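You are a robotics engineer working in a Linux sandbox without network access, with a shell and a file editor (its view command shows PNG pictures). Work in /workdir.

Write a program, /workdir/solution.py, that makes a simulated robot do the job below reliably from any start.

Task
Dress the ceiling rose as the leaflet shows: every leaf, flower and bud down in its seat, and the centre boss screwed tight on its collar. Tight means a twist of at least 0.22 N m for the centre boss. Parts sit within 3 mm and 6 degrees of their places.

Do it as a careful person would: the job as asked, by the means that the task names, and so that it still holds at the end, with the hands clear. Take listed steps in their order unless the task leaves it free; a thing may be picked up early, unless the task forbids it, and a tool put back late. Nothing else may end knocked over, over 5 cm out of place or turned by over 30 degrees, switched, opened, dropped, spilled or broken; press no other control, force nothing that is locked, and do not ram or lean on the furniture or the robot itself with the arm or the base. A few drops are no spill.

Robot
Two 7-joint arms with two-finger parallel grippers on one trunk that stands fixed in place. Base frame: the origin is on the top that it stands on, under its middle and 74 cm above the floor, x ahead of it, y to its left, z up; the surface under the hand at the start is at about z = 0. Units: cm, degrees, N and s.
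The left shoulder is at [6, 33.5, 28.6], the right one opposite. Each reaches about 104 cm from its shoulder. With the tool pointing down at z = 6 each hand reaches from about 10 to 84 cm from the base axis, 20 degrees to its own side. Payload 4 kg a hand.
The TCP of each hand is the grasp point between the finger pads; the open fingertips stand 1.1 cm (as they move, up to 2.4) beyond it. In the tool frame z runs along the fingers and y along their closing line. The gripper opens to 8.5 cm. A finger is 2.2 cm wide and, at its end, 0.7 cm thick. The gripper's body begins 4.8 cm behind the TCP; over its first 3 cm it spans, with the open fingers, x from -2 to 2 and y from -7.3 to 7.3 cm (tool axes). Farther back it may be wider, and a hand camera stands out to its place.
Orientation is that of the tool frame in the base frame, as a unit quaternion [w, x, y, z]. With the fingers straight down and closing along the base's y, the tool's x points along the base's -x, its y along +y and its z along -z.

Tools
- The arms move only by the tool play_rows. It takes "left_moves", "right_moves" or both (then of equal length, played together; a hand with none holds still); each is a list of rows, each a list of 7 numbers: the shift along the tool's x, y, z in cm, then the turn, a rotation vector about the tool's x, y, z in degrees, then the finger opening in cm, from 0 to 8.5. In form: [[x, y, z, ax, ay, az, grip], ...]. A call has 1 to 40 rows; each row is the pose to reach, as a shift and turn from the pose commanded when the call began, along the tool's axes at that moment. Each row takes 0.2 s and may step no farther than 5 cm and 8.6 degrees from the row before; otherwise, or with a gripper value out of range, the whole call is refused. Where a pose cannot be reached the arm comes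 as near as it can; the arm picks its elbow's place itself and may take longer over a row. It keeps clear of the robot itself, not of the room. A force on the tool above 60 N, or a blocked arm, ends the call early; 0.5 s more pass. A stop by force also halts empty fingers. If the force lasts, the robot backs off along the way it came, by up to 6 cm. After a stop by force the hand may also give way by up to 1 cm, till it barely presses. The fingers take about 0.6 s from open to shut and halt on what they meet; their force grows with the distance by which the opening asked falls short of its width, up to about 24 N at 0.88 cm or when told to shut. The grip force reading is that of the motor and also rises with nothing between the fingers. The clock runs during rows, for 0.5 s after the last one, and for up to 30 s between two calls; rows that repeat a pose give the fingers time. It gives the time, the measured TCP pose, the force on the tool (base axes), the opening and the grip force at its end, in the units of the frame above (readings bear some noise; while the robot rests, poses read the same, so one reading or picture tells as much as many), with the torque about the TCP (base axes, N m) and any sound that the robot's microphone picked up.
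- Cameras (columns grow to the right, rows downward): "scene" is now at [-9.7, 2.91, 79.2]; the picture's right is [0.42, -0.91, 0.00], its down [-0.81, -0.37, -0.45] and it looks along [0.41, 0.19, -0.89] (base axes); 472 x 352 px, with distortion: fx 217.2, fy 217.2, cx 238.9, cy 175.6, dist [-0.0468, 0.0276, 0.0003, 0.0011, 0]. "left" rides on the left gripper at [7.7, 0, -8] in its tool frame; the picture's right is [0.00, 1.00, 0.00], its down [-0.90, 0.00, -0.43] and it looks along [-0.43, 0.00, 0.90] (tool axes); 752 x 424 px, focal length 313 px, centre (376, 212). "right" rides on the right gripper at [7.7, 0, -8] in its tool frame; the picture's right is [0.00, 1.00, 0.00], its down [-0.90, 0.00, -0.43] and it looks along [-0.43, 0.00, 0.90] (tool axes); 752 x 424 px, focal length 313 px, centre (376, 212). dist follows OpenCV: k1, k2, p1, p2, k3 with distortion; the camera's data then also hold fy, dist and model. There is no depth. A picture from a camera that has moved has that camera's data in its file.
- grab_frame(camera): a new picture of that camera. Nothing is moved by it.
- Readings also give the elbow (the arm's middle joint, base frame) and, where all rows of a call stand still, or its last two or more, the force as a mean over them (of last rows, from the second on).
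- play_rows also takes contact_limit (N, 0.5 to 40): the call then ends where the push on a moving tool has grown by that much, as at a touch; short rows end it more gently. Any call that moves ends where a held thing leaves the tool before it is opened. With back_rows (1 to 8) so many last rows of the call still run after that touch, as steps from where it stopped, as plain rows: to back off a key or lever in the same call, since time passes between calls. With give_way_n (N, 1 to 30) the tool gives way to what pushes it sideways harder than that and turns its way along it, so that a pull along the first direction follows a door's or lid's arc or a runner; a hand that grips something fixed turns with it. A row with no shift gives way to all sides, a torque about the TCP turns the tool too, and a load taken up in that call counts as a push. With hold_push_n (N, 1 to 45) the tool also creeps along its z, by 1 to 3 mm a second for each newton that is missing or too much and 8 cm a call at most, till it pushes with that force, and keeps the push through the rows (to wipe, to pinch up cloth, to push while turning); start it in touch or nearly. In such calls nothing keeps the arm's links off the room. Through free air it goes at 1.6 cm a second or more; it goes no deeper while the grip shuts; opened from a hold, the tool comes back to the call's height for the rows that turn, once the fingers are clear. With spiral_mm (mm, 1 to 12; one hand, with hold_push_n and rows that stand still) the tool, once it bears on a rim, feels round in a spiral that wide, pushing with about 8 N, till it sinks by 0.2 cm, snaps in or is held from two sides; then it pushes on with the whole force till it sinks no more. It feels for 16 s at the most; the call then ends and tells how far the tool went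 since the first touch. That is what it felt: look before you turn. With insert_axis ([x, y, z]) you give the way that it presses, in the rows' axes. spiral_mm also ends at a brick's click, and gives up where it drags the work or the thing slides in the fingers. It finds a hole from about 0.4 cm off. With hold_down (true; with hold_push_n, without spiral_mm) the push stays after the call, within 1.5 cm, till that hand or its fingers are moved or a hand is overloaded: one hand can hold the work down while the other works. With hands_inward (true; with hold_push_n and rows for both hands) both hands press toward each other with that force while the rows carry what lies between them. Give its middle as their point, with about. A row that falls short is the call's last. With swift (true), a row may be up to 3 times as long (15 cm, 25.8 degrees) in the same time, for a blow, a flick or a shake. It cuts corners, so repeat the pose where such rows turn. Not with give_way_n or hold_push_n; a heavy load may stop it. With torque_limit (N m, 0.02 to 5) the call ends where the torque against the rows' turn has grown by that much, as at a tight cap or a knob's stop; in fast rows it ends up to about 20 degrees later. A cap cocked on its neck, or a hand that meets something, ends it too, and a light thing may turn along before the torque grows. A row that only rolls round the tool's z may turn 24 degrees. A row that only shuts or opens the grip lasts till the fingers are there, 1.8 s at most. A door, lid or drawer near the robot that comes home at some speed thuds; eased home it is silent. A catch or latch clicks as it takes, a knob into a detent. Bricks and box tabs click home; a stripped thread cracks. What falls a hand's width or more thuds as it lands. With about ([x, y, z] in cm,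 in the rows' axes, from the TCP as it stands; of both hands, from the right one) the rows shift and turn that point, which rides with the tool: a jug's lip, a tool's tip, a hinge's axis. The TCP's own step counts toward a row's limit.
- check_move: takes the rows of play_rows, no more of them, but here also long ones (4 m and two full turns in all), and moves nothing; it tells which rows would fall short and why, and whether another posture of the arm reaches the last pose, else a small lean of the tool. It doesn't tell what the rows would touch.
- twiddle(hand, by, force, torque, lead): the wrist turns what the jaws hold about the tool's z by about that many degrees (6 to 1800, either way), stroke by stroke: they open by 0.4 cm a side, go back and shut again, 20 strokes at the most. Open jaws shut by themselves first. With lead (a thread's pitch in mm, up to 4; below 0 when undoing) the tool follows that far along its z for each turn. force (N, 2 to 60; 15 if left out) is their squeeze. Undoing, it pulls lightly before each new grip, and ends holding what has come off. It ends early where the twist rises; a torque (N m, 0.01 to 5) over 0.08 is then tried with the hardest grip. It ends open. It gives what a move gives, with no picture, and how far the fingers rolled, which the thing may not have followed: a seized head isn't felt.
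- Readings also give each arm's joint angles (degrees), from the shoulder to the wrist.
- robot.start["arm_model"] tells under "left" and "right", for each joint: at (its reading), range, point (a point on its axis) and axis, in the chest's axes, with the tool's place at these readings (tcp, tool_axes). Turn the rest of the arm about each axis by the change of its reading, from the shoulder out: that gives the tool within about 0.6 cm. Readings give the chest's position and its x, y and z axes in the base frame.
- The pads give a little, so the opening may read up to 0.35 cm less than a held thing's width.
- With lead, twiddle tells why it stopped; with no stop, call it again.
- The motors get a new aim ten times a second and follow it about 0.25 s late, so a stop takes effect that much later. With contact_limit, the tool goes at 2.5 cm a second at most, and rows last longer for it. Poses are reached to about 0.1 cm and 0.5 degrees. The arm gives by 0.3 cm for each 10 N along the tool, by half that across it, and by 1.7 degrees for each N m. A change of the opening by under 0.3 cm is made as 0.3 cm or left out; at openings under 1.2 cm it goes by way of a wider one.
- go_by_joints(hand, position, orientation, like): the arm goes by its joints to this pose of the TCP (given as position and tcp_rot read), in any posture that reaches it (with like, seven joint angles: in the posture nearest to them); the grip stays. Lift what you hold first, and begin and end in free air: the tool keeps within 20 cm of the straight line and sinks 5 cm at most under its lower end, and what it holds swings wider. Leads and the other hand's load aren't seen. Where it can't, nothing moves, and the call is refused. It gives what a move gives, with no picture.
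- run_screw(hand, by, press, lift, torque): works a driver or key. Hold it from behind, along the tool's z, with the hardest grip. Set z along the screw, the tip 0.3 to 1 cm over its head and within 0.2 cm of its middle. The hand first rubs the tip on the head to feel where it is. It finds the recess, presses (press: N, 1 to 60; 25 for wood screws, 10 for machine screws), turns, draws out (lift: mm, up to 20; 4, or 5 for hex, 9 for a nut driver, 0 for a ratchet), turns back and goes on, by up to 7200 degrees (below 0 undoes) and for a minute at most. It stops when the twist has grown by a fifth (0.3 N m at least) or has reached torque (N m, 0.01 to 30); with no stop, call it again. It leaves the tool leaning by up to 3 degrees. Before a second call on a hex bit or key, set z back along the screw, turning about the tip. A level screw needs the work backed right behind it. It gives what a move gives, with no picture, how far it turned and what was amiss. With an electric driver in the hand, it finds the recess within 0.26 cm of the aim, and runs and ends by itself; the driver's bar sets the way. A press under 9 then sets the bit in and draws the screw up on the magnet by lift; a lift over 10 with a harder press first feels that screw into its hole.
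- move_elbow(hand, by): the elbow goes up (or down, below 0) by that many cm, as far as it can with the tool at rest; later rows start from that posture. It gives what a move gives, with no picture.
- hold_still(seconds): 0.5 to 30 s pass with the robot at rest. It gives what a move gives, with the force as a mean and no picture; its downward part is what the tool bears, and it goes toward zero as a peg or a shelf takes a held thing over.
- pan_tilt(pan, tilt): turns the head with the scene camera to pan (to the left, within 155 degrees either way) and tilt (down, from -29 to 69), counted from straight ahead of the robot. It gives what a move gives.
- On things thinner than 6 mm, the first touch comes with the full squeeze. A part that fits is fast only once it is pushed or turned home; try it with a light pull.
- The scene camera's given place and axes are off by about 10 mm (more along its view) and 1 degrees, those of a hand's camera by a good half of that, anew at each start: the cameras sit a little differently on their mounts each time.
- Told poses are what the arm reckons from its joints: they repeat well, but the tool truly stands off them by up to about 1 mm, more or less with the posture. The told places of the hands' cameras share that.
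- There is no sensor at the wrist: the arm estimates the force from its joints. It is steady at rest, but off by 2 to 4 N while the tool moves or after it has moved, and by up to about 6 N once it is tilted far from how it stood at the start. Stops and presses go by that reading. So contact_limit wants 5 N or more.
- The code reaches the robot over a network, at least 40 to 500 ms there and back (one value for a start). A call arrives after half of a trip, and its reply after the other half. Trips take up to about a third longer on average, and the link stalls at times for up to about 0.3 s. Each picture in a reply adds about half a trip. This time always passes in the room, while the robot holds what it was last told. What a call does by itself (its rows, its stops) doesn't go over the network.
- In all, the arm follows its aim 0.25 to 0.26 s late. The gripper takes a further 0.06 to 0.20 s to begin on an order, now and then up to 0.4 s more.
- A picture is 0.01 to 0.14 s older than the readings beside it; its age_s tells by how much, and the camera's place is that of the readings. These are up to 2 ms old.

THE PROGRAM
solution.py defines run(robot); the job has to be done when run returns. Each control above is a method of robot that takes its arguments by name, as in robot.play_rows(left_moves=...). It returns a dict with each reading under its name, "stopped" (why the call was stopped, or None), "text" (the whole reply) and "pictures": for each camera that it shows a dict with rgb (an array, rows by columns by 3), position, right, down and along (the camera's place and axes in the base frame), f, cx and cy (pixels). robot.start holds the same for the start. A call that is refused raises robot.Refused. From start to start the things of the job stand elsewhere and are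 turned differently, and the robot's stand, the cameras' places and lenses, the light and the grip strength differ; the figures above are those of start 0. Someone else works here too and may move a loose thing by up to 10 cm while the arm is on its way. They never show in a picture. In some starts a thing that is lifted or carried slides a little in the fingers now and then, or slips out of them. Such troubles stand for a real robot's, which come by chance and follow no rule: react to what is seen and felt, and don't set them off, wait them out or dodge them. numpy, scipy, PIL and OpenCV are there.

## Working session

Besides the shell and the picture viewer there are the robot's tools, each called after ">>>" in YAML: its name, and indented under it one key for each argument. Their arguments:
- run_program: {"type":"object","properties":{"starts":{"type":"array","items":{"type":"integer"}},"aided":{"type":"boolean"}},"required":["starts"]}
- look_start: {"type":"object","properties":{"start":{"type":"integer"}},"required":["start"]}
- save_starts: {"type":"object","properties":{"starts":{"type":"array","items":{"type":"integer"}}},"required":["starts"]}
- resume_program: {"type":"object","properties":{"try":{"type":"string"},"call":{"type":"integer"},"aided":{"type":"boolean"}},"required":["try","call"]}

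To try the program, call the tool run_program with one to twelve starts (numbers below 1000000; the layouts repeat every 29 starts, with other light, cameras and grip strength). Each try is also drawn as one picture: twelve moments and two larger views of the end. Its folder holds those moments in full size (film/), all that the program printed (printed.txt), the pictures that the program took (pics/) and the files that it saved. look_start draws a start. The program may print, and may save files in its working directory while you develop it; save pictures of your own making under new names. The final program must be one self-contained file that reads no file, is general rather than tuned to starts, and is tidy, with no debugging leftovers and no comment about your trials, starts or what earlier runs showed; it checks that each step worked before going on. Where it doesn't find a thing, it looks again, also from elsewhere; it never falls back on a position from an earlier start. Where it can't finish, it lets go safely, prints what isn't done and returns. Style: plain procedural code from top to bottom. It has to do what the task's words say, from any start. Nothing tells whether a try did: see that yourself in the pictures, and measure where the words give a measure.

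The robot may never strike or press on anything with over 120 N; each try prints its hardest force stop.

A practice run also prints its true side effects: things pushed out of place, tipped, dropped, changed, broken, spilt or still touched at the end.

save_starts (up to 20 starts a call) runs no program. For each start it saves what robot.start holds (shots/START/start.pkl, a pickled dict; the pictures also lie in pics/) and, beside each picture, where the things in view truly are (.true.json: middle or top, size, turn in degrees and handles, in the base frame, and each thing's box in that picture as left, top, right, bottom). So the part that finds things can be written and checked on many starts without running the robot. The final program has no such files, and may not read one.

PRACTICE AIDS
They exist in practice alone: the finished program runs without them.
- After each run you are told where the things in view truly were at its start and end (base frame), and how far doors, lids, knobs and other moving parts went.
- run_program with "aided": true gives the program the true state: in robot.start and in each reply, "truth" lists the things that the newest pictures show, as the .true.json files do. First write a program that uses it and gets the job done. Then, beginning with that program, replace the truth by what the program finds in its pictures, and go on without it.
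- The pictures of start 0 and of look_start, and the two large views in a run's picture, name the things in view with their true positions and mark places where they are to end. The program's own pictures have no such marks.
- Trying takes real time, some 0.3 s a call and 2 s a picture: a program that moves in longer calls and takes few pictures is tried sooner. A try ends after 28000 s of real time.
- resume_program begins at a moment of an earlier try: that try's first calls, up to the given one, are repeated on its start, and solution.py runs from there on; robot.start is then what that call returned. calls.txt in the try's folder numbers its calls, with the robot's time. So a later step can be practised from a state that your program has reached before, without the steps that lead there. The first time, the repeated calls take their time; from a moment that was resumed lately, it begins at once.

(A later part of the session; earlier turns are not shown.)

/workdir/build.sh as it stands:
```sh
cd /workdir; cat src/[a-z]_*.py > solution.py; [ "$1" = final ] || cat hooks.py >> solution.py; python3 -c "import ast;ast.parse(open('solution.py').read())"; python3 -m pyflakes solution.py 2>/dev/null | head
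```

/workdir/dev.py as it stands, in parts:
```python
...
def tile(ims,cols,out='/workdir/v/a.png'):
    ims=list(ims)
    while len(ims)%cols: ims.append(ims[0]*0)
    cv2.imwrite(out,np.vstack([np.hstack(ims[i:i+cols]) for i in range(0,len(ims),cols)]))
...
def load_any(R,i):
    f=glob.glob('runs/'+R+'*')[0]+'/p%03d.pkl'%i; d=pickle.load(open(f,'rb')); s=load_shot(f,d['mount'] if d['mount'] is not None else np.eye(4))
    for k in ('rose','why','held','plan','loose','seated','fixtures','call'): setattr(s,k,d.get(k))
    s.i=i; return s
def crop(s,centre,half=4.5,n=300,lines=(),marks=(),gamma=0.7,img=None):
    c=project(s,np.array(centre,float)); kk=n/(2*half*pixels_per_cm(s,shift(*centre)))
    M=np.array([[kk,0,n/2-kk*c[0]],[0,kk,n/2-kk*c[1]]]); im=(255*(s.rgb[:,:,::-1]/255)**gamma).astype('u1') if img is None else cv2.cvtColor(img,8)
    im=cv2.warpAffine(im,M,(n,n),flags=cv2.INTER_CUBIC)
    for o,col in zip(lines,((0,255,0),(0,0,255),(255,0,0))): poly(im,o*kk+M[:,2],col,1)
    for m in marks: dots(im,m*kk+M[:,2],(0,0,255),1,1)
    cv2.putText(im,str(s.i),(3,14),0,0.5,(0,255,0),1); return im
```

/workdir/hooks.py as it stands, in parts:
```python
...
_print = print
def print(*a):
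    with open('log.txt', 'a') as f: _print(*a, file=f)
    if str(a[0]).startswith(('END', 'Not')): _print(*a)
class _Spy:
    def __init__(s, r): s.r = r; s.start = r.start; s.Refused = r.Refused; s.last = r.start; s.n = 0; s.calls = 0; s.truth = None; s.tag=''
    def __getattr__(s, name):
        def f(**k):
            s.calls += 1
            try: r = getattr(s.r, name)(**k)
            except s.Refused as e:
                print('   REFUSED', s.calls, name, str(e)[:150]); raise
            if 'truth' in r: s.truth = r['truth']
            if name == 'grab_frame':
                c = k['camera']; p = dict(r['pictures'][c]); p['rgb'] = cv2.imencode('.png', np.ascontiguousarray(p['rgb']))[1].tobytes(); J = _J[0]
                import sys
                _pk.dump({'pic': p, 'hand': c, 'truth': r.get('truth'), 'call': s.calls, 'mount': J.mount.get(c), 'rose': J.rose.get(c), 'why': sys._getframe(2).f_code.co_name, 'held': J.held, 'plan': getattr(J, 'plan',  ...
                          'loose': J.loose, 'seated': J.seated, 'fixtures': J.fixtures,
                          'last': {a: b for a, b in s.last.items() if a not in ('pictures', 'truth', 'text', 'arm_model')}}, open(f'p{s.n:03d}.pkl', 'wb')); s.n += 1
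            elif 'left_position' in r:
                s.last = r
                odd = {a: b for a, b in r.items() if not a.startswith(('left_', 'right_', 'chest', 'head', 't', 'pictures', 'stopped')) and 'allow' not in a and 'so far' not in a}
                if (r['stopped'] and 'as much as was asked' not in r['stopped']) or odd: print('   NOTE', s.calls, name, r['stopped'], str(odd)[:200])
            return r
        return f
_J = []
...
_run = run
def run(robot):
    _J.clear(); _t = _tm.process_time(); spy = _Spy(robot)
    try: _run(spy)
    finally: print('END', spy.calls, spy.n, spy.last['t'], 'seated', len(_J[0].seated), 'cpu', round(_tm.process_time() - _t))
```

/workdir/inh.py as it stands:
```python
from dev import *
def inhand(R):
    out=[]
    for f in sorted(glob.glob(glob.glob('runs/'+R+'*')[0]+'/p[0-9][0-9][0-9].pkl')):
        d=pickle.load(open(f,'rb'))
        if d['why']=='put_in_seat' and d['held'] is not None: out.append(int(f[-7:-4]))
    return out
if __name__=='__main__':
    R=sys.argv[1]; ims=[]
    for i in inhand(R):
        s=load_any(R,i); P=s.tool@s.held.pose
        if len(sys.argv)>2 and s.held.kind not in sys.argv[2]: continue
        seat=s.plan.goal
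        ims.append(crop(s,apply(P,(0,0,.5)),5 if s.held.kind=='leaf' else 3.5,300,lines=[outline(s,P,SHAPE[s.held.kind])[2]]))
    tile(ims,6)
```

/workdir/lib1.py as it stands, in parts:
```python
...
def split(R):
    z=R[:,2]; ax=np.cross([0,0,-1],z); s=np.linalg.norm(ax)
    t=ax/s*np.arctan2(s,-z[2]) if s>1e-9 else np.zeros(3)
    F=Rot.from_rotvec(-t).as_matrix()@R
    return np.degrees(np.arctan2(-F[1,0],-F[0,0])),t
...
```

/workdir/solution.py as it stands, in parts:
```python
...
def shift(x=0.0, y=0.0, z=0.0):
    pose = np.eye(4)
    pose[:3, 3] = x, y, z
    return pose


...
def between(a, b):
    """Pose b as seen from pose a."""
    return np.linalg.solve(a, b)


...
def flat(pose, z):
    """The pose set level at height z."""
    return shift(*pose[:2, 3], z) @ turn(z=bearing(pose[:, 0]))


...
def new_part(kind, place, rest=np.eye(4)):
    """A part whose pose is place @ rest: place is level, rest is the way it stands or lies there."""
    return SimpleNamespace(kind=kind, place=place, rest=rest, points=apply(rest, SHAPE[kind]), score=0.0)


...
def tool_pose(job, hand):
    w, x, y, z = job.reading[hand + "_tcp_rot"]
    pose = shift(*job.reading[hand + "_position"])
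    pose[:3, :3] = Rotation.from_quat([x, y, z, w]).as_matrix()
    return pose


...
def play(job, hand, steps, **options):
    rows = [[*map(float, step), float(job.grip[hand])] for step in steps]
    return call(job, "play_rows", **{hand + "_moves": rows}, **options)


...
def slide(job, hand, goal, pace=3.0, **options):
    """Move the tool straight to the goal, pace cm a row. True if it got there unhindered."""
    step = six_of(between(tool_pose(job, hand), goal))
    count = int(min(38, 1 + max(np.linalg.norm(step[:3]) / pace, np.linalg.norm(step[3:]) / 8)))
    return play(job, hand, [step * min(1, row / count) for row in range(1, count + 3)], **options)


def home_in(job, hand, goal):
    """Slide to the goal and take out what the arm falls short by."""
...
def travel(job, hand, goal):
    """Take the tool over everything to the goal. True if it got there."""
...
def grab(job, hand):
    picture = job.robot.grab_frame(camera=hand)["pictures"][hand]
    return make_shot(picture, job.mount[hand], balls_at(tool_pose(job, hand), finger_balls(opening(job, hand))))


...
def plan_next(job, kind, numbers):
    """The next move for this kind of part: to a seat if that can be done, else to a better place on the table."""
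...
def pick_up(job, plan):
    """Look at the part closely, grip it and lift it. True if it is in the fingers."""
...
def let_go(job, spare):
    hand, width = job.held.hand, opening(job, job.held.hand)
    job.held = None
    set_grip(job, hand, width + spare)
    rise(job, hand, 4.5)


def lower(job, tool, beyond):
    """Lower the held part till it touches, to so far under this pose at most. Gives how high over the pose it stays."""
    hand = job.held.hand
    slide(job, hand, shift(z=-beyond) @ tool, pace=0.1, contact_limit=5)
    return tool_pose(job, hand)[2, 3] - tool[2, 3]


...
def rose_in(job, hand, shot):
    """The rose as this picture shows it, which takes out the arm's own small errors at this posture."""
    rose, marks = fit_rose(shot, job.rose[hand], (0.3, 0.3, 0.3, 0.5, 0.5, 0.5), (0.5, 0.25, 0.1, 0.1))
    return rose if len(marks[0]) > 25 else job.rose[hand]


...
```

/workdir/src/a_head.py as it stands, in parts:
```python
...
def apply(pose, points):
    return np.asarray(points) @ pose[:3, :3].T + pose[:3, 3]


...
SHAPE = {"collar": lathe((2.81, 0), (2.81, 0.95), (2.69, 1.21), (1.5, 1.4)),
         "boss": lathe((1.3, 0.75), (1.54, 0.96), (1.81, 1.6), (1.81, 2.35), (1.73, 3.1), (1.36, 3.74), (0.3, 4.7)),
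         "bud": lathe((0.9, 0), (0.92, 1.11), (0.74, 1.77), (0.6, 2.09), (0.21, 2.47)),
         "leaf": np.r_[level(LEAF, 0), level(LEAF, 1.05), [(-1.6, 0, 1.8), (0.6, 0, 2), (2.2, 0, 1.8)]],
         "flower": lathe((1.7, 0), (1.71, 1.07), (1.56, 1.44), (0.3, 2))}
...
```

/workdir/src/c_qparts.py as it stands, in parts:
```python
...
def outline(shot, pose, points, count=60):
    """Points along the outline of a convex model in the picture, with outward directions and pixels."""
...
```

View /workdir/v/a.png

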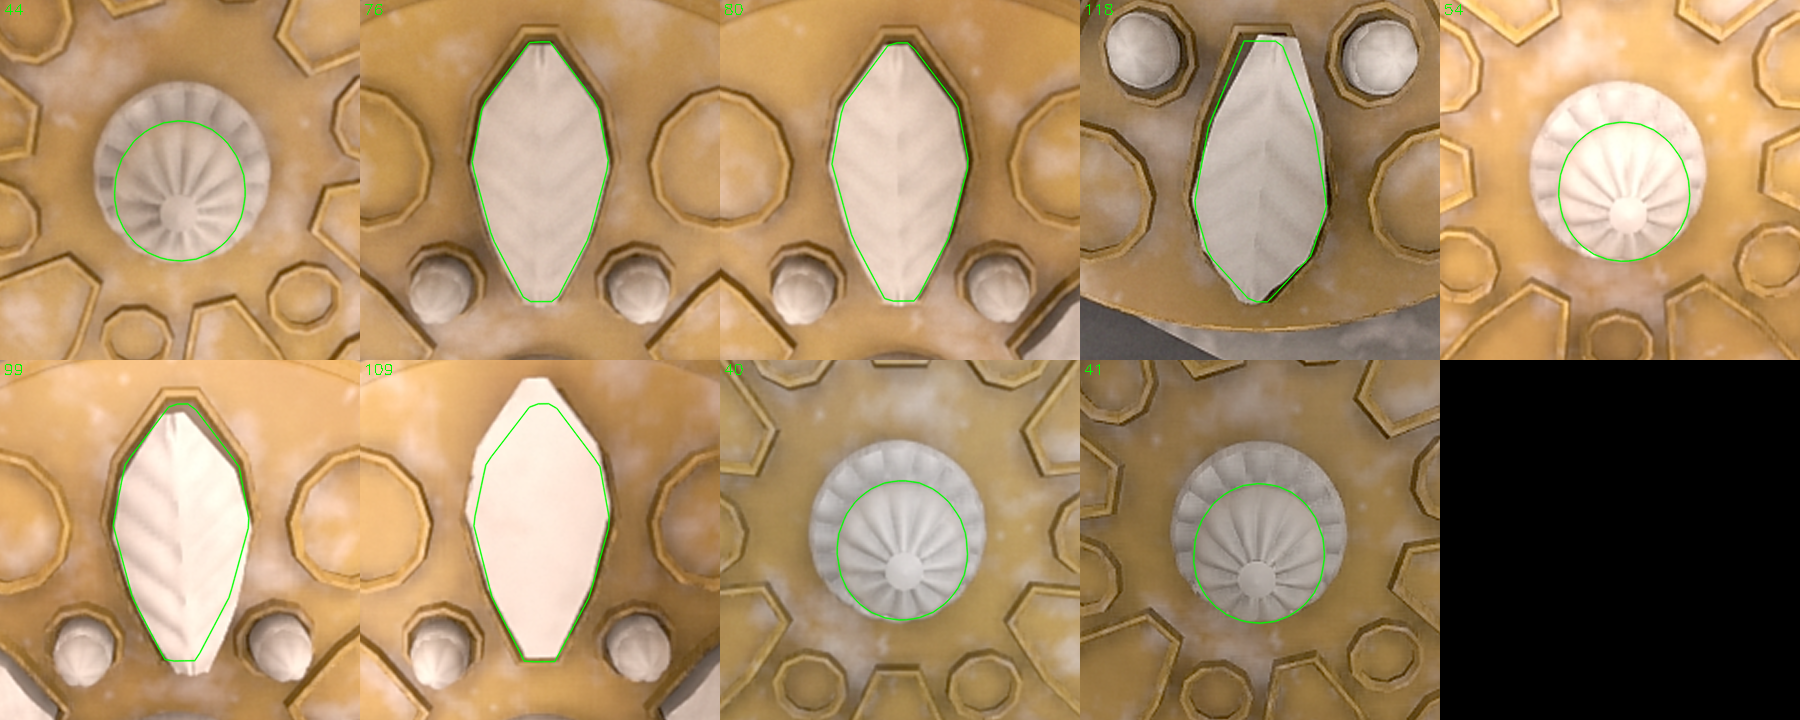

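```bash
cd /workdir; export OMP_NUM_THREADS=1; cat > t.py <<'E'
from inh import *
import re
ims=[]
for R in ('015_start19','015_start12','015_start0','015_start20','015_start7'):
    log=open(f'runs/{R}/log.txt').read(); I=inhand(R)
    for b in re.split(r'\n(?=MOVE)',log)[1:]:
        p=int(re.search(r' p(\d+)',b).group(1)); sk=[float(x) for x in re.findall(r'sink (\S+)',b)]
        i=[k for k in I if p<=k<=p+2]
        if not sk or not i or '-> [' in b.split('\n')[0]: continue
        s=load_any(R,i[0]); k=s.held.kind
        if (sk[0]>0.19 and not (R=='015_start19' and 100<i[0]<112)) or (k=='bud' and R=='015_start7' and i[0]<52)or (k=='flower' and R=='015_start7' and i[0]<100):
            P=s.tool@s.held.pose
            im=crop(s,apply(P,(0,0,1)),5 if k=='leaf' else 3.3,300,lines=[outline(s,P,SHAPE[k])[2]])
            cv2.putText(im,R[9:]+' '+str(sk[:3]),(3,290),0,.55,(255,0,0),2); ims.append(im)
tile(ims,6)
E
python3 t.py
```

```text
(no output)
```

View /workdir/v/a.png

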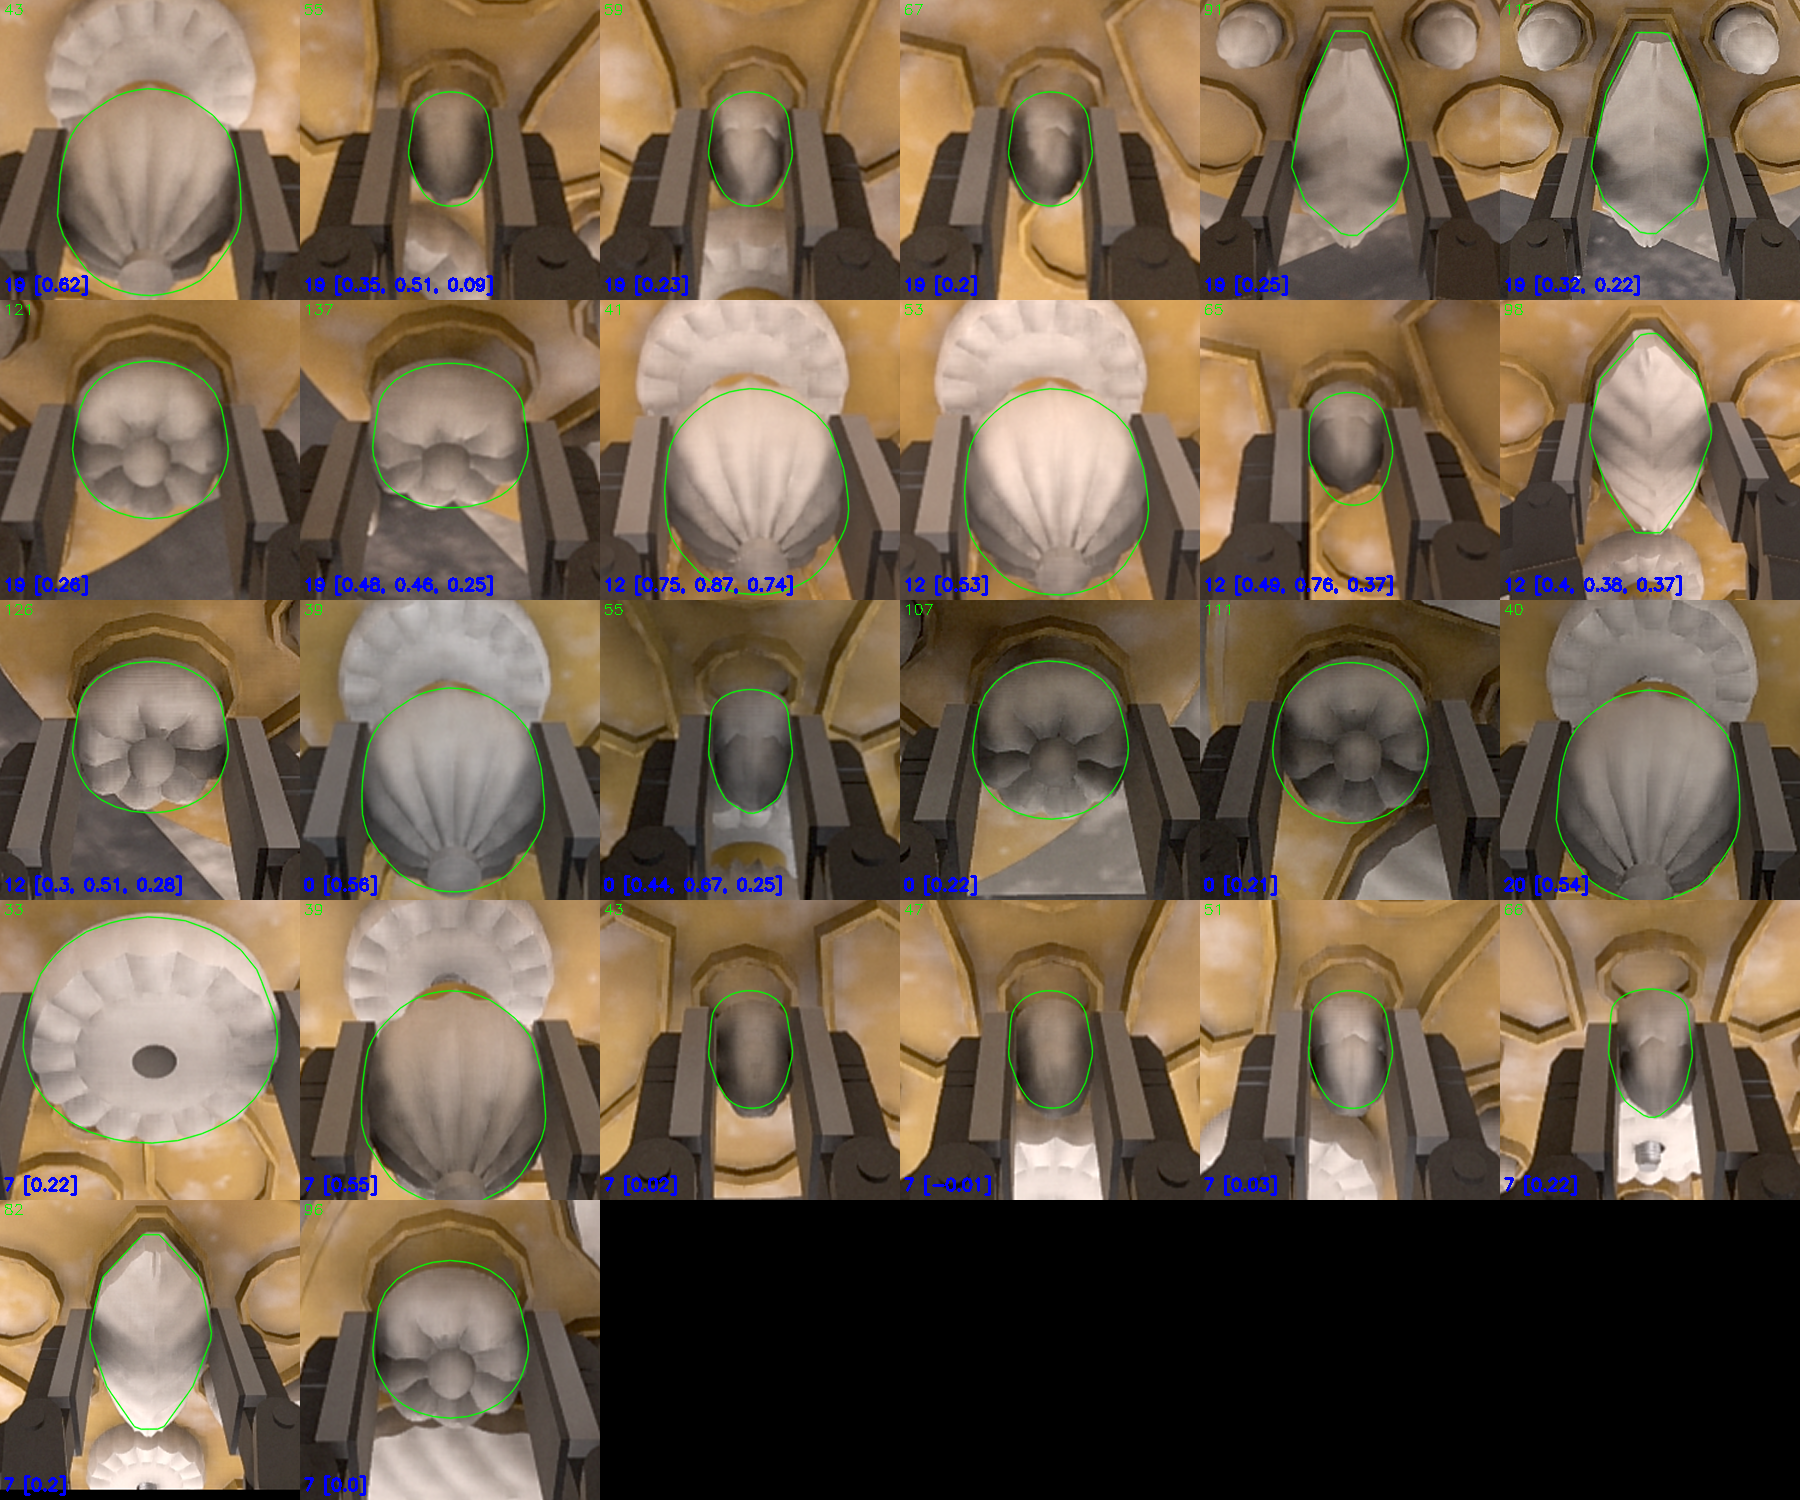

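```bash
cd /workdir; python3 - <<'E'
s=open('hooks.py').read()
s=s.replace("""                print('   REFUSED', s.calls, name, str(e)[:150]); raise""","""                s.calls -= 1; print('   REFUSED', s.calls, name, str(e)[:150]); s.trace(name, k, None); raise
            if name != 'grab_frame': s.trace(name, k, r)""")
s=s.replace("""    def __getattr__(s, name):""","""    def trace(s, name, k, r):
        h = k.get('hand') or ('left' if 'left_moves' in k else 'right')
        want = f"{np.round(k['position'], 1)} {np.round(k['like'])}" if name == 'go_by_joints' else ''
        got = f"{r[h + '_position']} {r[h + '_joint angles']} w{r[h + '_width']} F{r[h + '_ft_force']} {(r['stopped'] or '')[:60]}" if r else 'REFUSED'
        with open('trace.txt', 'a') as f: _print(s.calls, name[:5], h, want, '->', got, file=f)
    def __getattr__(s, name):""")
s=s.replace("""    try: _run(spy)
""","""    try:
        if 'experiment' in globals(): experiment(spy)
        else: _run(spy)
""")
s+='''def restore(spy, blob):
    import base64
    job = SimpleNamespace(**_pk.loads(base64.b64decode(blob))); job.robot = spy; _J.append(job)
    job.reading = spy.hold_still(seconds=0.5)
    return job
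'''
open('hooks.py','w').write(s)
E
cat > exp.sh <<'E'
# usage: sh exp.sh run_folder/jobNNNN.pkl experiment.py
cd /workdir; sh build.sh; [ -n "$1" ] && echo "BLOB = '$(base64 -w0 runs/$1)'" >> solution.py; cat $2 >> solution.py
E
grep -n "MOVE" runs/015_start0/log.txt | sed -n 14,24p; grep -A1 "p105\|p109" runs/015_start0/log.txt | head; cat > e1.py <<'E'
def _state(job, h, tag):
    grab(job, h); T = job.robot.truth; p = tool_pose(job, h)[:3, 3]
    t = min(T, key=lambda t: np.hypot(t['centre'][0] - p[0], t['centre'][1] - p[1]))
    print(tag, t['name'], t['centre'], t['foot_top_z'], t['tilt'])
def experiment(spy):
    job = restore(spy, BLOB); plan = job.plan; h = plan.hand
    assert pick_up(job, plan)
    fp = np.linalg.inv(job.held.pose); tool = plan.goal @ fp
    travel(job, h, shift(z=1.35) @ tool); home_in(job, h, shift(z=1.35) @ tool)
    goal = flat(rose_in(job, h, grab(job, h)) @ between(job.rose[h], plan.goal), plan.goal[2, 3]); tool = goal @ fp
    aim = flat(tool, 0)[:3, :3]
    def up(): slide(job, h, shift(z=tool[2, 3] + .85 - tool_pose(job, h)[2, 3]) @ tool_pose(job, h))
    for n in [(0,0),(0,0),(0,.1),(0,-.1),(0,.2),(0,-.2),(0,.45),(0,-.45),(.1,0),(-.1,0),(.2,0),(-.2,0),(.35,0),(-.35,0),(0,0)]:
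        t = shift(*(aim @ (*n, 0))) @ tool
        home_in(job, h, shift(z=.85) @ t); f0 = np.array(job.reading[h + '_ft_force']); out = []
        for k in range(2):
            slide(job, h, shift(z=-.4) @ t, pace=.1, contact_limit=5)
            out.append((round(tool_pose(job, h)[2, 3] - tool[2, 3], 2), (aim.T @ (np.array(job.reading[h + '_ft_force']) - f0)).round(1), (aim.T @ (tool_pose(job, h)[:3, 3] - tool[:3, 3]))[:2].round(2)))
        print(n, out)
        if abs(n[0]) > .15 or n == (0, 0): _state(job, h, '     ')
        up()
    for n in [(0,.3),(.3,0),(-.25,-.25),(0,0)]:
        t = shift(*(aim @ (*n, 0))) @ tool
        home_in(job, h, shift(z=.7) @ t)
        play(job, h, np.zeros((3, 6)), hold_push_n=6, spiral_mm=5)
        print('SPIRAL', n, (aim.T @ (tool_pose(job, h)[:3, 3] - tool[:3, 3])).round(2), job.reading['t'], job.reading['text'][:400]); _state(job, h, '     ')
        up()
E
```

```text
430:MOVE c662 p81 t1135 leaf left [21.9 44.4] pitch30 w7.6 -> [29. -7.] s2.5
456:MOVE c688 p83 t1175 leaf right [29. -7.] pitch0 w4.0 -> 2 s2.7
498:MOVE c731 p87 t1238 leaf left [ 0.  45.1] pitch30 w4.0 -> [ 5. 17.] s3.0
551:MOVE c783 p89 t1320 leaf right [ 5. 17.] pitch-16 w4.0 -> 3 s1.3
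607:MOVE c838 p93 t1423 flower right [36.5  1.2] pitch0 w3.4 -> 0 s3.2
635:MOVE c867 p97 t1462 flower right [21.8  0. ] pitch0 w3.4 -> 5 s3.2
660:MOVE c893 p101 t1499 flower right [ 21.6 -11.6] pitch0 w3.4 -> 3 s3.1
691:MOVE c924 p105 t1540 flower right [39.1  8.1] pitch0 w3.4 -> 4 s2.8
720:MOVE c953 p109 t1582 flower right [10.  12.8] pitch-8 w3.4 -> 2 s2.3
753:MOVE c985 p113 t1636 flower left [10.  -7.3] pitch0 w3.4 -> 1 s2.2
MOVE c924 p105 t1540 flower right [39.1  8.1] pitch0 w3.4 -> 4 s2.8
   NOTE 925 play_rows None {'stops so far': '1, the hardest at 71 N'}
--
MOVE c953 p109 t1582 flower right [10.  12.8] pitch-8 w3.4 -> 2 s2.3
   NOTE 954 play_rows None {'stops so far': '1, the hardest at 71 N'}
```

```bash
cd /workdir; python3 - <<'E'
s=open('e1.py').read()
s=s.replace("""def experiment(spy):
    job = restore(spy, BLOB); plan = job.plan; h = plan.hand
""","""def experiment(spy):
    job = restore(spy, BLOB)
    for kind in ('flower', 'bud', 'leaf'):
        print('=====', kind); one(job, plan_next(job, kind, range(6)))
def one(job, plan):
    h = plan.hand; job.plan = plan
""")
s+="""    home_in(job, h, shift(z=.85) @ tool); lower(job, tool, .4); let_go(job, .8); job.seated[plan.seat] = new_part(plan.seat[0], plan.goal); _state(job, h, 'end')
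"""
open('e1.py','w').write(s)
E
sh exp.sh 015_start0/job0301.pkl e1.py; sed -n 294,300p runs/015_start0/calls.txt; ls -la solution.py
```

```text
294 622.8 s go_by_joints
295 624.4 s go_by_joints
296 626.2 s go_by_joints
297 627.7 s go_by_joints
298 627.8 s grab_frame
299 630.1 s play_rows
300 631.5 s go_by_joints
-rw-r--r-- 1 agent agent 141254 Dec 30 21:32 solution.py
```

>>> resume_program:
  try: "015_start0"
  call: 297
  aided: true

```text
start 0: the program ran to its end; ended at 1282 s after 431 calls; force stops 1, the hardest at 71 N; side effects: none; picture: runs/016_start0/film.png
truly, at the start (base frame, cm): plaster leaf middle [15.3, 74.7, 1.0], turned -109.0 degrees; plaster flower middle [10.1, -7.2, 1.0], turned -94.0 degrees; plaster bud middle [11.3, 23.7, 1.3], turned -71.0 degrees; plaster leaf middle [49.8, 60.9, 1.0], turned 27.0 degrees; plaster flower middle [21.5, -11.4, 1.0], turned -136.0 degrees; plaster bud middle [42.6, -0.3, 1.3], turned 156.0 degrees; plaster flower middle [39.0, 7.9, 1.0], turned 13.0 degrees; plaster bud middle [5.6, 6.6, 1.3], turned -16.0 degrees; plaster leaf middle [22.0, 44.5, 1.0], turned 20.0 degrees; plaster flower middle [21.9, 0.1, 1.0], turned 145.0 degrees; plaster bud middle [3.9, -15.3, 1.3], turned -123.0 degrees; plaster leaf middle [0.4, 45.4, 1.0], turned -89.0 degrees; plaster flower middle [10.1, 12.7, 1.0], turned -86.0 degrees; plaster bud middle [25.6, -5.1, 1.3], turned 178.0 degrees; plaster flower middle [36.5, 1.1, 1.0], turned 145.0 degrees; plaster bud middle [19.9, -16.5, 1.3], turned 69.0 degrees
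truly, at the end (base frame, cm): plaster leaf middle [15.3, 74.7, 1.0], turned -109.0 degrees; plaster flower middle [10.1, -7.2, 1.0], turned -94.0 degrees; plaster bud middle [11.3, 23.7, 1.3], turned -71.0 degrees; plaster leaf middle [49.8, 60.9, 1.0], turned 27.0 degrees; plaster flower middle [21.5, -11.4, 1.0], turned -136.0 degrees; plaster bud middle [32.1, 19.4, 3.9], turned -70.0 degrees; plaster leaf middle [28.9, 16.0, 3.6], turned -89.0 degrees; plaster flower middle [39.0, 7.9, 1.0], turned 13.0 degrees; plaster bud middle [5.6, 6.6, 1.3], turned -16.0 degrees; plaster leaf middle [22.0, 44.5, 1.0], turned 20.0 degrees; plaster flower middle [21.9, 0.1, 1.0], turned 145.0 degrees; plaster bud middle [3.9, -15.3, 1.3], turned -123.0 degrees; plaster leaf middle [0.4, 45.4, 1.0], turned -89.0 degrees; plaster flower middle [10.1, 12.7, 1.0], turned -86.0 degrees; plaster bud middle [25.6, -5.1, 1.3], turned 178.0 degrees; plaster leaf middle [11.0, 55.7, 1.0], turned 159.0 degrees
END 431 45 1281.8 seated 5 cpu 5
```

```bash
cd /workdir; grep -v "NOTE\|via" runs/016_start0/log.txt | sed 's/array//g; s/np.float64//g; s/[()]//g; s/  */ /g' | cut -c1-520; tail -5 runs/016_start0/calls.txt
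```

```text
===== flower
0, 0 [0.02, [ 0.5, -1.1, 0.3], [-0.02, -0.03], 0.02, [ 1. , -1.4, -0.1], [-0.03, 0.01]]
 plaster flower [40.0, 24.9, 3.6] [2.6, 4.6] 0
0, 0 [0.05, [-1.3, 1.7, 0.3], [-0.02, -0.03], 0.05, [-1.3, 2.1, 0.4], [-0.02, -0.01]]
 plaster flower [39.9, 25.0, 3.6] [2.6, 4.6] 0
0, 0.1 [0.18, [ 1.2, -0.6, 1. ], [-0.05, 0.03], 0.03, [ 1.7, -0.3, 1.3], [-0.05, 0.07]]
0, -0.1 [0.02, [-0.6, 0.7, 0.6], [-0.03, -0.07], 0.02, [-0.3, 1.1, 0.2], [-0.07, -0.1 ]]
0, 0.2 [0.31, [-1.4, 0.9, 1.6], [-0.01, 0.18], 0.3, [-1. , 0.6, -0.7], [0.01, 0.12]]
0, -0.2 [0.18, [ 0.3, 1.6, -0.1], [-0.11, -0.14], 0.03, [-0.5, 2.9, 0.9], [-0.07, -0.12]]
0, 0.45 [0.47, [ 0.4, -1. , 1.5], [-0. , 0.47], 0.47, [ 0.2, -0.9, 1.4], [-0. , 0.47]]
0, -0.45 [0.47, [-0.3, -0. , 0.7], [-0. , -0.45], 0.47, [-0.3, -1.1, 1.2], [-0.01, -0.46]]
0.1, 0 [0.22, [-1.1, 0.1, 1.9], [ 0.03, -0.01], 0.02, [-0.7, 0.5, 0.9], [ 0.02, -0.03]]
-0.1, 0 [0.01, [ 1.7, -0.2, 1.6], [-0.13, -0.02], 0.01, [ 1.8, -0.9, 1.4], [-0.13, -0.01]]
0.2, 0 [0.28, [-0.4, 0.1, 2.2], [ 0.07, -0.01], 0.32, [-0.3, -0.1, 1.7], [ 0.13, -0.05]]
 plaster flower [39.8, 25.0, 3.9] [2.9, 4.9] 0
-0.2, 0 [0.21, [0.3, 1.8, 1.4], [-0.22, 0.01], 0.18, [0.3, 1.7, 1.1], [-0.19, 0.02]]
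 plaster flower [40.1, 25.0, 3.8] [2.8, 4.8] 0
0.35, 0 [0.48, [0.3, 0.7, 0.5], [ 0.4 , -0.05], 0.48, [0.3, 0.8, 0.3], [ 0.39, -0.05]]
 plaster flower [39.6, 24.9, 4.1] [3.1, 5.1] 0
-0.35, 0 [0.34, [ 0.5, 1. , -0.5], [-0.33, -0.07], 0.34, [ 0.5, 1.5, -0.5], [-0.33, -0.05]]
 plaster flower [40.2, 25.1, 3.9] [2.9, 5.0] 0
0, 0 [-0.01, [-1.7, 0.9, 0.2], [ 0.02, -0.01], -0.01, [-1.7, 0.6, 0.2], [ 0.02, -0.01]]
 plaster flower [39.9, 25.0, 3.6] [2.6, 4.6] 0
SPIRAL 0, 0.3 [-0. -0.06 0.01] 795.0 t: 795.0
left_position: [39.88, 25.0, 5.49]
left_tcp_rot: [-0.004, -0.131, 0.991, -0.001]
left_ft_force: [-0.1, -3.6, 1.7]
left_mean force: [-0.42, -2.06, 6.91]
left_ft_torque: [0.35, -0.12, -0.14]
left_width: 3.37
left_grasp_force: 24.5
left_joint angles: [8.2, 31.0, -6.2, 123.5, 6.6, 26.2, 145.6]
left_elbow: [27.4, 30.49, 64.71]
right_position: [14.26, -63.84, 36.99]
right_tcp_rot: [0.0, 0.793, 
 plaster flower [39.9, 25.0, 3.6] [2.6, 4.6] 0
SPIRAL 0.3, 0 [-0.08 -0.12 0.03] 809.2 t: 809.2
left_position: [39.94, 25.08, 5.51]
left_tcp_rot: [-0.004, -0.132, 0.991, -0.003]
left_ft_force: [1.2, -3.5, 1.2]
left_mean force: [0.34, -2.03, 6.01]
left_ft_torque: [0.39, -0.01, -0.11]
left_width: 3.37
left_grasp_force: 23.8
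left_joint angles: [7.0, 31.0, -7.3, 123.6, 7.3, 26.1, 144.9]
left_elbow: [27.48, 30.9, 64.7]
right_position: [14.27, -63.84, 36.99]
right_tcp_rot: [0.0, 0.793, -0
 plaster flower [40.0, 25.1, 3.6] [2.6, 4.6] 1
SPIRAL -0.25, -0.25 [-0.19 0.07 0.01] 822.0 t: 822.0
left_position: [40.09, 24.92, 5.49]
left_tcp_rot: [-0.011, -0.138, 0.99, 0.005]
left_ft_force: [-1.3, -2.7, 0.2]
left_mean force: [-0.79, -3.15, 6.74]
left_ft_torque: [0.36, -0.07, 0.02]
left_width: 3.37
left_grasp_force: 24.0
left_joint angles: [7.6, 31.6, -7.5, 122.1, 8.4, 28.2, 142.6]
left_elbow: [27.87, 30.58, 64.49]
right_position: [14.26, -63.85, 36.99]
right_tcp_rot: [0.0, 0.793, -
 plaster flower [40.1, 25.0, 3.6] [2.6, 4.7] 1
SPIRAL 0, 0 [-0.08 -0.12 0. ] 830.6 t: 830.6
left_position: [39.94, 25.08, 5.48]
left_tcp_rot: [-0.004, -0.129, 0.992, -0.004]
left_ft_force: [-1.1, -1.2, 2.5]
left_mean force: [-2.08, -0.8, 7.12]
left_ft_torque: [0.04, -0.38, 0.05]
left_width: 3.37
left_grasp_force: 24.0
left_joint angles: [5.7, 31.2, -9.0, 123.6, 9.4, 26.1, 143.4]
left_elbow: [27.59, 31.39, 64.61]
right_position: [14.27, -63.84, 36.98]
right_tcp_rot: [0.0, 0.793, 
 plaster flower [40.0, 25.1, 3.6] [2.6, 4.6] 0
 sink -0.02 w3.37
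end plaster flower [39.9, 25.0, 3.6] [2.6, 4.6] 0
===== bud
0, 0 [0.04, [-0. , 0.6, 1. ], [0.04, 0. ], 0.04, [0.5, 0.3, 1.1], [0.02, 0.05]]
 plaster bud [32.2, 19.4, 3.9] [2.6, 5.2] 0
0, 0 [0.01, [-0. , 1.3, 0.3], [0., 0.], 0.02, [-0.4, 1.4, 0.9], [0.01, 0.01]]
 plaster bud [32.2, 19.4, 3.9] [2.6, 5.2] 0
0, 0.1 [0.0, [1.7, 0.6, 0.9], [-0.01, 0.08], 0.01, [1.2, 1. , 0. ], [0.02, 0.08]]
0, -0.1 [-0.01, [-0.2, 0.6, 0.2], [-0.02, -0.04], -0.01, [ 0.1, 0.8, -0.5], [-0.04, -0.02]]
0, 0.2 [0.33, [-1.6, -2.2, -0.3], [0.01, 0.13], 0.32, [-1.9, -2.1, -1.7], [0.02, 0.13]]
0, -0.2 [0.14, [-0.9, 1.3, 0. ], [ 0. , -0.04], 0.15, [-1.3, 1.2, 0.4], [-0.01, -0.04]]
0, 0.45 [0.57, [-1. , -1.4, 1.3], [0.05, 0.44], 0.57, [-0.4, -1.4, 2. ], [0.02, 0.42]]
0, -0.45 [0.61, [-1.2, 0.2, 1.8], [-0. , -0.4], 0.61, [-1.4, 1. , 0.9], [ 0.03, -0.4 ]]
0.1, 0 [0.13, [ 0.6, -0.4, 0.7], [0.07, 0. ], 0.13, [ 0.8, -0.2, 0.5], [0.08, 0.01]]
-0.1, 0 [0.15, [-0.2, 1.3, 1.5], [-0.03, 0.04], 0.15, [0.4, 1.3, 1.3], [-0.03, 0.06]]
0.2, 0 [0.3, [ 1.2, -1.3, 0.3], [0.15, 0. ], 0.35, [ 1.2, -1.9, 0.7], [ 0.19, -0.03]]
 plaster bud [32.2, 19.3, 4.1] [2.8, 5.4] 1
-0.2, 0 [0.36, [0.6, 0.3, 1.6], [-0.09, 0.04], 0.38, [0.1, 0.5, 2. ], [-0.13, 0.05]]
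 plaster bud [32.1, 19.6, 4.1] [2.8, 5.4] 1
0.35, 0 [0.48, [-0.1, -0.1, -0.1], [0.3 , 0.03], 0.49, [-0.1, -0.1, -0.3], [0.31, 0.04]]
 plaster bud [32.3, 19.2, 4.2] [2.9, 5.5] 1
-0.35, 0 [0.57, [0.7, 0.5, 0. ], [-0.35, 0.02], 0.57, [ 0.4, 0.5, -0.9], [-0.33, -0.01]]
 plaster bud [31.9, 19.7, 4.3] [3.0, 5.7] 1
0, 0 [0.13, [-0.6, 2.3, 1. ], [-0.01, 0.03], 0.13, [-1.1, 2.1, 1.5], [0. , 0.02]]
 plaster bud [32.2, 19.5, 3.9] [2.6, 5.2] 1
SPIRAL 0, 0.3 [0.19 0.11 0.15] 1007.9 t: 1007.9
left_position: [32.41, 19.24, 5.76]
left_tcp_rot: [0.0, 0.872, -0.489, -0.012]
left_ft_force: [1.4, -1.0, 1.6]
left_mean force: [0.82, -1.87, 5.7]
left_ft_torque: [0.22, 0.0, -0.11]
left_width: 1.72
left_grasp_force: 23.3
left_joint angles: [26.0, 27.2, -1.7, 131.7, 2.2, 22.5, 29.0]
left_elbow: [23.49, 25.01, 66.01]
right_position: [14.26, -63.85, 36.99]
right_tcp_rot: [0.0, 0.793, -0.60
 plaster bud [32.3, 19.4, 3.9] [2.6, 5.2] 1
SPIRAL 0.3, 0 [-0.03 -0.07 0.14] 1021.7 t: 1021.7
left_position: [32.14, 19.34, 5.75]
left_tcp_rot: [-0.001, 0.869, -0.495, 0.006]
left_ft_force: [1.2, 0.1, 0.5]
left_mean force: [0.18, 0.33, 5.53]
left_ft_torque: [0.04, 0.06, 0.03]
left_width: 1.72
left_grasp_force: 23.4
left_joint angles: [25.9, 26.3, -1.9, 134.1, 2.9, 18.9, 28.9]
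left_elbow: [23.03, 25.3, 66.3]
right_position: [14.27, -63.84, 36.98]
right_tcp_rot: [0.0, 0.793, -0.609
 plaster bud [32.1, 19.5, 3.9] [2.6, 5.2] 2
SPIRAL -0.25, -0.25 [-0.04 0.06 0.1 ] 1036.7 t: 1036.7
left_position: [32.25, 19.42, 5.71]
left_tcp_rot: [0.003, 0.867, -0.498, 0.003]
left_ft_force: [1.3, -1.6, 0.7]
left_mean force: [0.92, -0.69, 6.96]
left_ft_torque: [-0.06, 0.07, -0.06]
left_width: 1.77
left_grasp_force: 23.6
left_joint angles: [24.5, 26.6, -3.0, 133.7, 3.2, 19.5, 29.6]
left_elbow: [23.31, 25.69, 66.21]
right_position: [14.27, -63.84, 36.98]
right_tcp_rot: [0.0, 0.793, -
 plaster bud [32.2, 19.5, 3.9] [2.6, 5.2] 0
SPIRAL 0, 0 [ 0.13 -0.04 0.13] 1044.8 t: 1044.8
left_position: [32.25, 19.22, 5.74]
left_tcp_rot: [-0.007, 0.87, -0.493, -0.001]
left_ft_force: [-0.5, -1.2, 1.2]
left_mean force: [0.64, -2.56, 6.48]
left_ft_torque: [0.12, -0.37, 0.02]
left_width: 1.77
left_grasp_force: 23.8
left_joint angles: [27.1, 26.7, -1.4, 133.2, 4.0, 20.3, 27.0]
left_elbow: [23.1, 24.89, 66.2]
right_position: [14.26, -63.85, 36.99]
right_tcp_rot: [0.0, 0.793, -0
 plaster bud [32.2, 19.4, 3.9] [2.6, 5.2] 0
 sink 0.07 w1.77
end plaster bud [32.1, 19.4, 3.9] [2.6, 5.2] 0
===== leaf
0, 0 [0.03, [0.5, 1.8, 2. ], [-0.01, 0.02], 0.02, [0.6, 1.8, 1.9], [-0.02, 0.02]]
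 plaster leaf [29.0, 15.9, 3.6] [2.6, 4.6] 0
0, 0 [0.0, [-2. , -0.4, 0.1], [ 0. , -0.01], 0.0, [-2. , -0.1, -0.1], [0., 0.]]
 plaster leaf [29.0, 15.9, 3.6] [2.6, 4.6] 0
0, 0.1 [0.01, [-0.7, -0.2, 1.2], [-0.04, 0.1 ], 0.01, [-0.8, -0.1, 1.4], [-0.06, 0.1 ]]
0, -0.1 [0.01, [-0.4, -1.5, 0. ], [-0.02, -0.04], 0.02, [-0.8, 0.9, 0.3], [-0.02, -0.04]]
0, 0.2 [0.07, [-0.6, -2.7, 2.5], [-0.08, 0.12], 0.02, [-1.6, -4.2, 2.1], [-0.04, 0.09]]
0, -0.2 [0.23, [-0.7, 0.9, 1.3], [-0.01, -0.05], 0.23, [0.3, 1.9, 0.9], [-0.01, -0.04]]
0, 0.45 [0.46, [ 0.1, -0.4, 1.2], [0.03, 0.52], 0.46, [-0.3, -0.9, 1. ], [0.04, 0.53]]
0, -0.45 [0.45, [ 1.6, -1. , 1.3], [ 0. , -0.5], 0.45, [ 1.4, -1.2, 1.6], [ 0.01, -0.49]]
0.1, 0 [0.15, [1.1, 1.6, 1.3], [-0.01, 0.01], 0.17, [0.9, 2.3, 0.3], [0.03, 0.01]]
-0.1, 0 [-0.03, [-0.6, -1.1, -0.4], [-0.1 , 0.03], -0.03, [-0.5, -1.1, -0.5], [-0.1 , 0.03]]
0.2, 0 [0.17, [0.8, 0.1, 0.8], [0.09, 0.03], 0.18, [1. , 0. , 0.9], [0.11, 0.04]]
 plaster leaf [29.0, 15.8, 3.7] [2.6, 4.9] 3
-0.2, 0 [-0.01, [1.8, 1.1, 2.5], [-0.16, 0.06], -0.02, [1.7, 1.1, 2.8], [-0.16, 0.06]]
 plaster leaf [29.0, 16.1, 3.6] [2.6, 4.6] 0
0.35, 0 [0.4, [ 0.4, -0.4, 0.9], [0.31, 0.04], 0.33, [0.4, 0.6, 0.4], [ 0.36, -0.03]]
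 plaster leaf [28.9, 15.6, 3.9] [2.7, 5.1] 4
-0.35, 0 [0.16, [1.4, 0.4, 3. ], [-0.27, 0.07], 0.15, [-0.3, 1.1, 3.1], [-0.31, 0.06]]
 plaster leaf [29.0, 16.2, 3.8] [2.6, 4.9] 3
0, 0 [-0.02, [-1.6, 0.1, 0.2], [0., 0.], -0.02, [-1. , 0.2, 0.1], [0., 0.]]
 plaster leaf [28.9, 15.9, 3.6] [2.6, 4.6] 0
SPIRAL 0, 0.3 [ 0.01 0.12 -0.02] 1231.6 t: 1231.6
left_position: [29.06, 15.32, 5.38]
left_tcp_rot: [0.002, -0.7, 0.715, 0.003]
left_ft_force: [-0.5, -1.1, 1.1]
left_mean force: [-1.22, -1.64, 5.7]
left_ft_torque: [0.21, -0.22, -0.06]
left_width: 4.0
left_grasp_force: 24.0
left_joint angles: [34.3, 27.1, -4.2, 134.1, 6.7, 19.3, 46.9]
left_elbow: [22.12, 22.69, 66.0]
right_position: [14.26, -63.84, 36.99]
right_tcp_rot: [0.0, 0.793, -0.6
 plaster leaf [29.1, 15.9, 3.6] [2.6, 4.6] 0
SPIRAL 0.3, 0 [-0.18 -0.02 -0.03] 1249.1 t: 1249.1
left_position: [28.92, 15.51, 5.37]
left_tcp_rot: [0.002, -0.703, 0.711, -0.006]
left_ft_force: [-1.0, -1.6, 0.8]
left_mean force: [0.12, -1.17, 6.26]
left_ft_torque: [0.14, -0.21, 0.0]
left_width: 4.0
left_grasp_force: 24.0
left_joint angles: [33.7, 26.7, -4.6, 135.4, 7.2, 17.4, 46.1]
left_elbow: [22.0, 22.97, 66.2]
right_position: [14.27, -63.84, 36.98]
right_tcp_rot: [0.0, 0.793, -0.6
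 plaster leaf [28.9, 16.1, 3.6] [2.6, 4.6] 0
SPIRAL -0.25, -0.25 [-0.17 0.06 -0.03] 1260.1 t: 1260.1
left_position: [29.0, 15.5, 5.37]
left_tcp_rot: [-0.001, -0.705, 0.71, -0.005]
left_ft_force: [0.0, -2.4, 1.5]
left_mean force: [0.52, -0.55, 6.12]
left_ft_torque: [0.16, -0.03, 0.04]
left_width: 4.0
left_grasp_force: 23.3
left_joint angles: [32.5, 26.9, -5.4, 135.1, 7.3, 17.7, 46.1]
left_elbow: [22.29, 23.21, 66.12]
right_position: [14.27, -63.84, 36.98]
right_tcp_rot: [0.0, 0.793, -0.6
 plaster leaf [29.0, 16.1, 3.6] [2.6, 4.6] 0
SPIRAL 0, 0 [-0.17 0.04 -0.04] 1273.2 t: 1273.2
left_position: [28.98, 15.5, 5.36]
left_tcp_rot: [0.001, -0.706, 0.708, -0.007]
left_ft_force: [2.1, -1.9, 0.4]
left_mean force: [2.32, -0.69, 5.43]
left_ft_torque: [0.26, -0.01, -0.26]
left_width: 4.0
left_grasp_force: 24.1
left_joint angles: [32.9, 26.8, -5.3, 135.5, 8.0, 17.2, 44.9]
left_elbow: [22.21, 23.2, 66.19]
right_position: [14.27, -63.84, 36.98]
right_tcp_rot: [0.0, 0.793, -0.
 plaster leaf [29.0, 16.1, 3.6] [2.6, 4.6] 0
 sink -0.05 w4.0
end plaster leaf [28.9, 16.0, 3.6] [2.6, 4.6] 0
END 431 45 1281.8 seated 5 cpu 5
724 1275.7 s play_rows
725 1278.6 s play_rows
726 1280.0 s play_rows
727 1281.8 s play_rows
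728 1281.9 s grab_frame
```

```bash
cd /workdir; grep -B1 "SPIRAL" runs/016_start0/log.txt | grep NOTE | cut -c1-330; grep -B12 -A6 "shut on nothing" runs/015_start7/log.txt | cut -c1-260; grep MOVE runs/015_start7/log.txt | head -4; sed -n 258,266p runs/015_start7/calls.txt
```

```text
   NOTE 117 play_rows stopped in row 3 (left hand): it sank and bears again, or is held from two sides; the commanded pose is now the measured one {}
   NOTE 124 play_rows stopped in row 3 (left hand): it sank and bears again, or is held from two sides; the commanded pose is now the measured one {}
   NOTE 129 play_rows stopped in row 3 (left hand): it sank and bears again, or is held from two sides; the commanded pose is now the measured one {}
   NOTE 133 play_rows stopped in row 3 (left hand): it sank and bears again, or is held from two sides; the commanded pose is now the measured one {}
   NOTE 259 play_rows stopped in row 3 (left hand): it sank and bears again, or is held from two sides; the commanded pose is now the measured one {}
   NOTE 266 play_rows stopped in row 3 (left hand): it sank and bears again, or is held from two sides; the commanded pose is now the measured one {}
   NOTE 273 play_rows stopped in row 3 (left hand): it sank and bears again, or is held from two sides; the commanded pose is now the measured one {}
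   NOTE 277 play_rows stopped in row 3 (left hand): it sank and bears again, or is held from two sides; the commanded pose is now the measured one {}
   NOTE 406 play_rows stopped in row 3 (left hand): it sank and bears again, or is held from two sides; the commanded pose is now the measured one {}
   NOTE 413 play_rows stopped in row 3 (left hand): it sank and bears again, or is held from two sides; the commanded pose is now the measured one {}
   NOTE 417 play_rows stopped in row 3 (left hand): it sank and bears again, or is held from two sides; the commanded pose is now the measured one {}
   NOTE 424 play_rows stopped in row 3 (left hand): it sank and bears again, or is held from two sides; the commanded pose is now the measured one {}
left [-0.2   0.04 -0.16 -0.08 -0.8   0.73] [33.96 -9.89  0.    0.    0.    0.11] 0.39959267673539534 [253, 242, 219, 225, 171, 224, 228, 223, 175]
right [-0.46 -0.62 -0.23 -0.03  0.21  0.16] [ 33.93 -10.02   0.     0.     0.     0.18] 0.39685243041845397 [251, 244, 222, 230, 173, 230, 231, 238, 187]
ROUND 184 collar1 boss1 bud6 leaf6 flower6
MOVE c184 p31 t274 collar right [15.4 21.4] pitch0 w5.6 -> 0 s3.2
   sink 0.22 w5.48
   sits True 0.99 [-0.11 -0.  ] 
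MOVE c214 p35 t321 boss right [38.4 23.8] pitch26 w3.55 -> [38. 26.] s3.2
   sink 0.16 w3.46
MOVE c235 p37 t357 boss right [38.  26.1] pitch0 w3.55 -> 0 s3.4
   sink 0.55 w3.46
   NOTE 264 twiddle the grip shut on nothing {'heard': 'thud', 'fingers rolled': 170.0, 'strokes': 2}
   NOTE 265 twiddle the jaws are shut, and hold nothing {'fingers rolled': 0.0, 'strokes': 0}
   NOTE 266 twiddle the jaws are shut, and hold nothing {'fingers rolled': 0.0, 'strokes': 0}
   NOTE 267 twiddle the jaws are shut, and hold nothing {'fingers rolled': 0.0, 'strokes': 0}
   NOTE 268 twiddle the jaws are shut, and hold nothing {'fingers rolled': 0.0, 'strokes': 0}
   NOTE 269 twiddle the jaws are shut, and hold nothing {'fingers rolled': 0.0, 'strokes': 0}
   NOTE 270 twiddle the jaws are shut, and hold nothing {'fingers rolled': 0.0, 'strokes': 0}
MOVE c184 p31 t274 collar right [15.4 21.4] pitch0 w5.6 -> 0 s3.2
MOVE c214 p35 t321 boss right [38.4 23.8] pitch26 w3.55 -> [38. 26.] s3.2
MOVE c235 p37 t357 boss right [38.  26.1] pitch0 w3.55 -> 0 s3.4
MOVE c275 p41 t439 bud right [ 36.  -45.7] pitch0 w1.8 -> 3 s3.5
258 390.1 s grab_frame
259 391.4 s play_rows
260 392.6 s play_rows
261 393.7 s play_rows
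262 394.9 s play_rows
263 397.1 s play_rows
264 419.8 s twiddle
265 421.8 s twiddle
266 423.9 s twiddle
```

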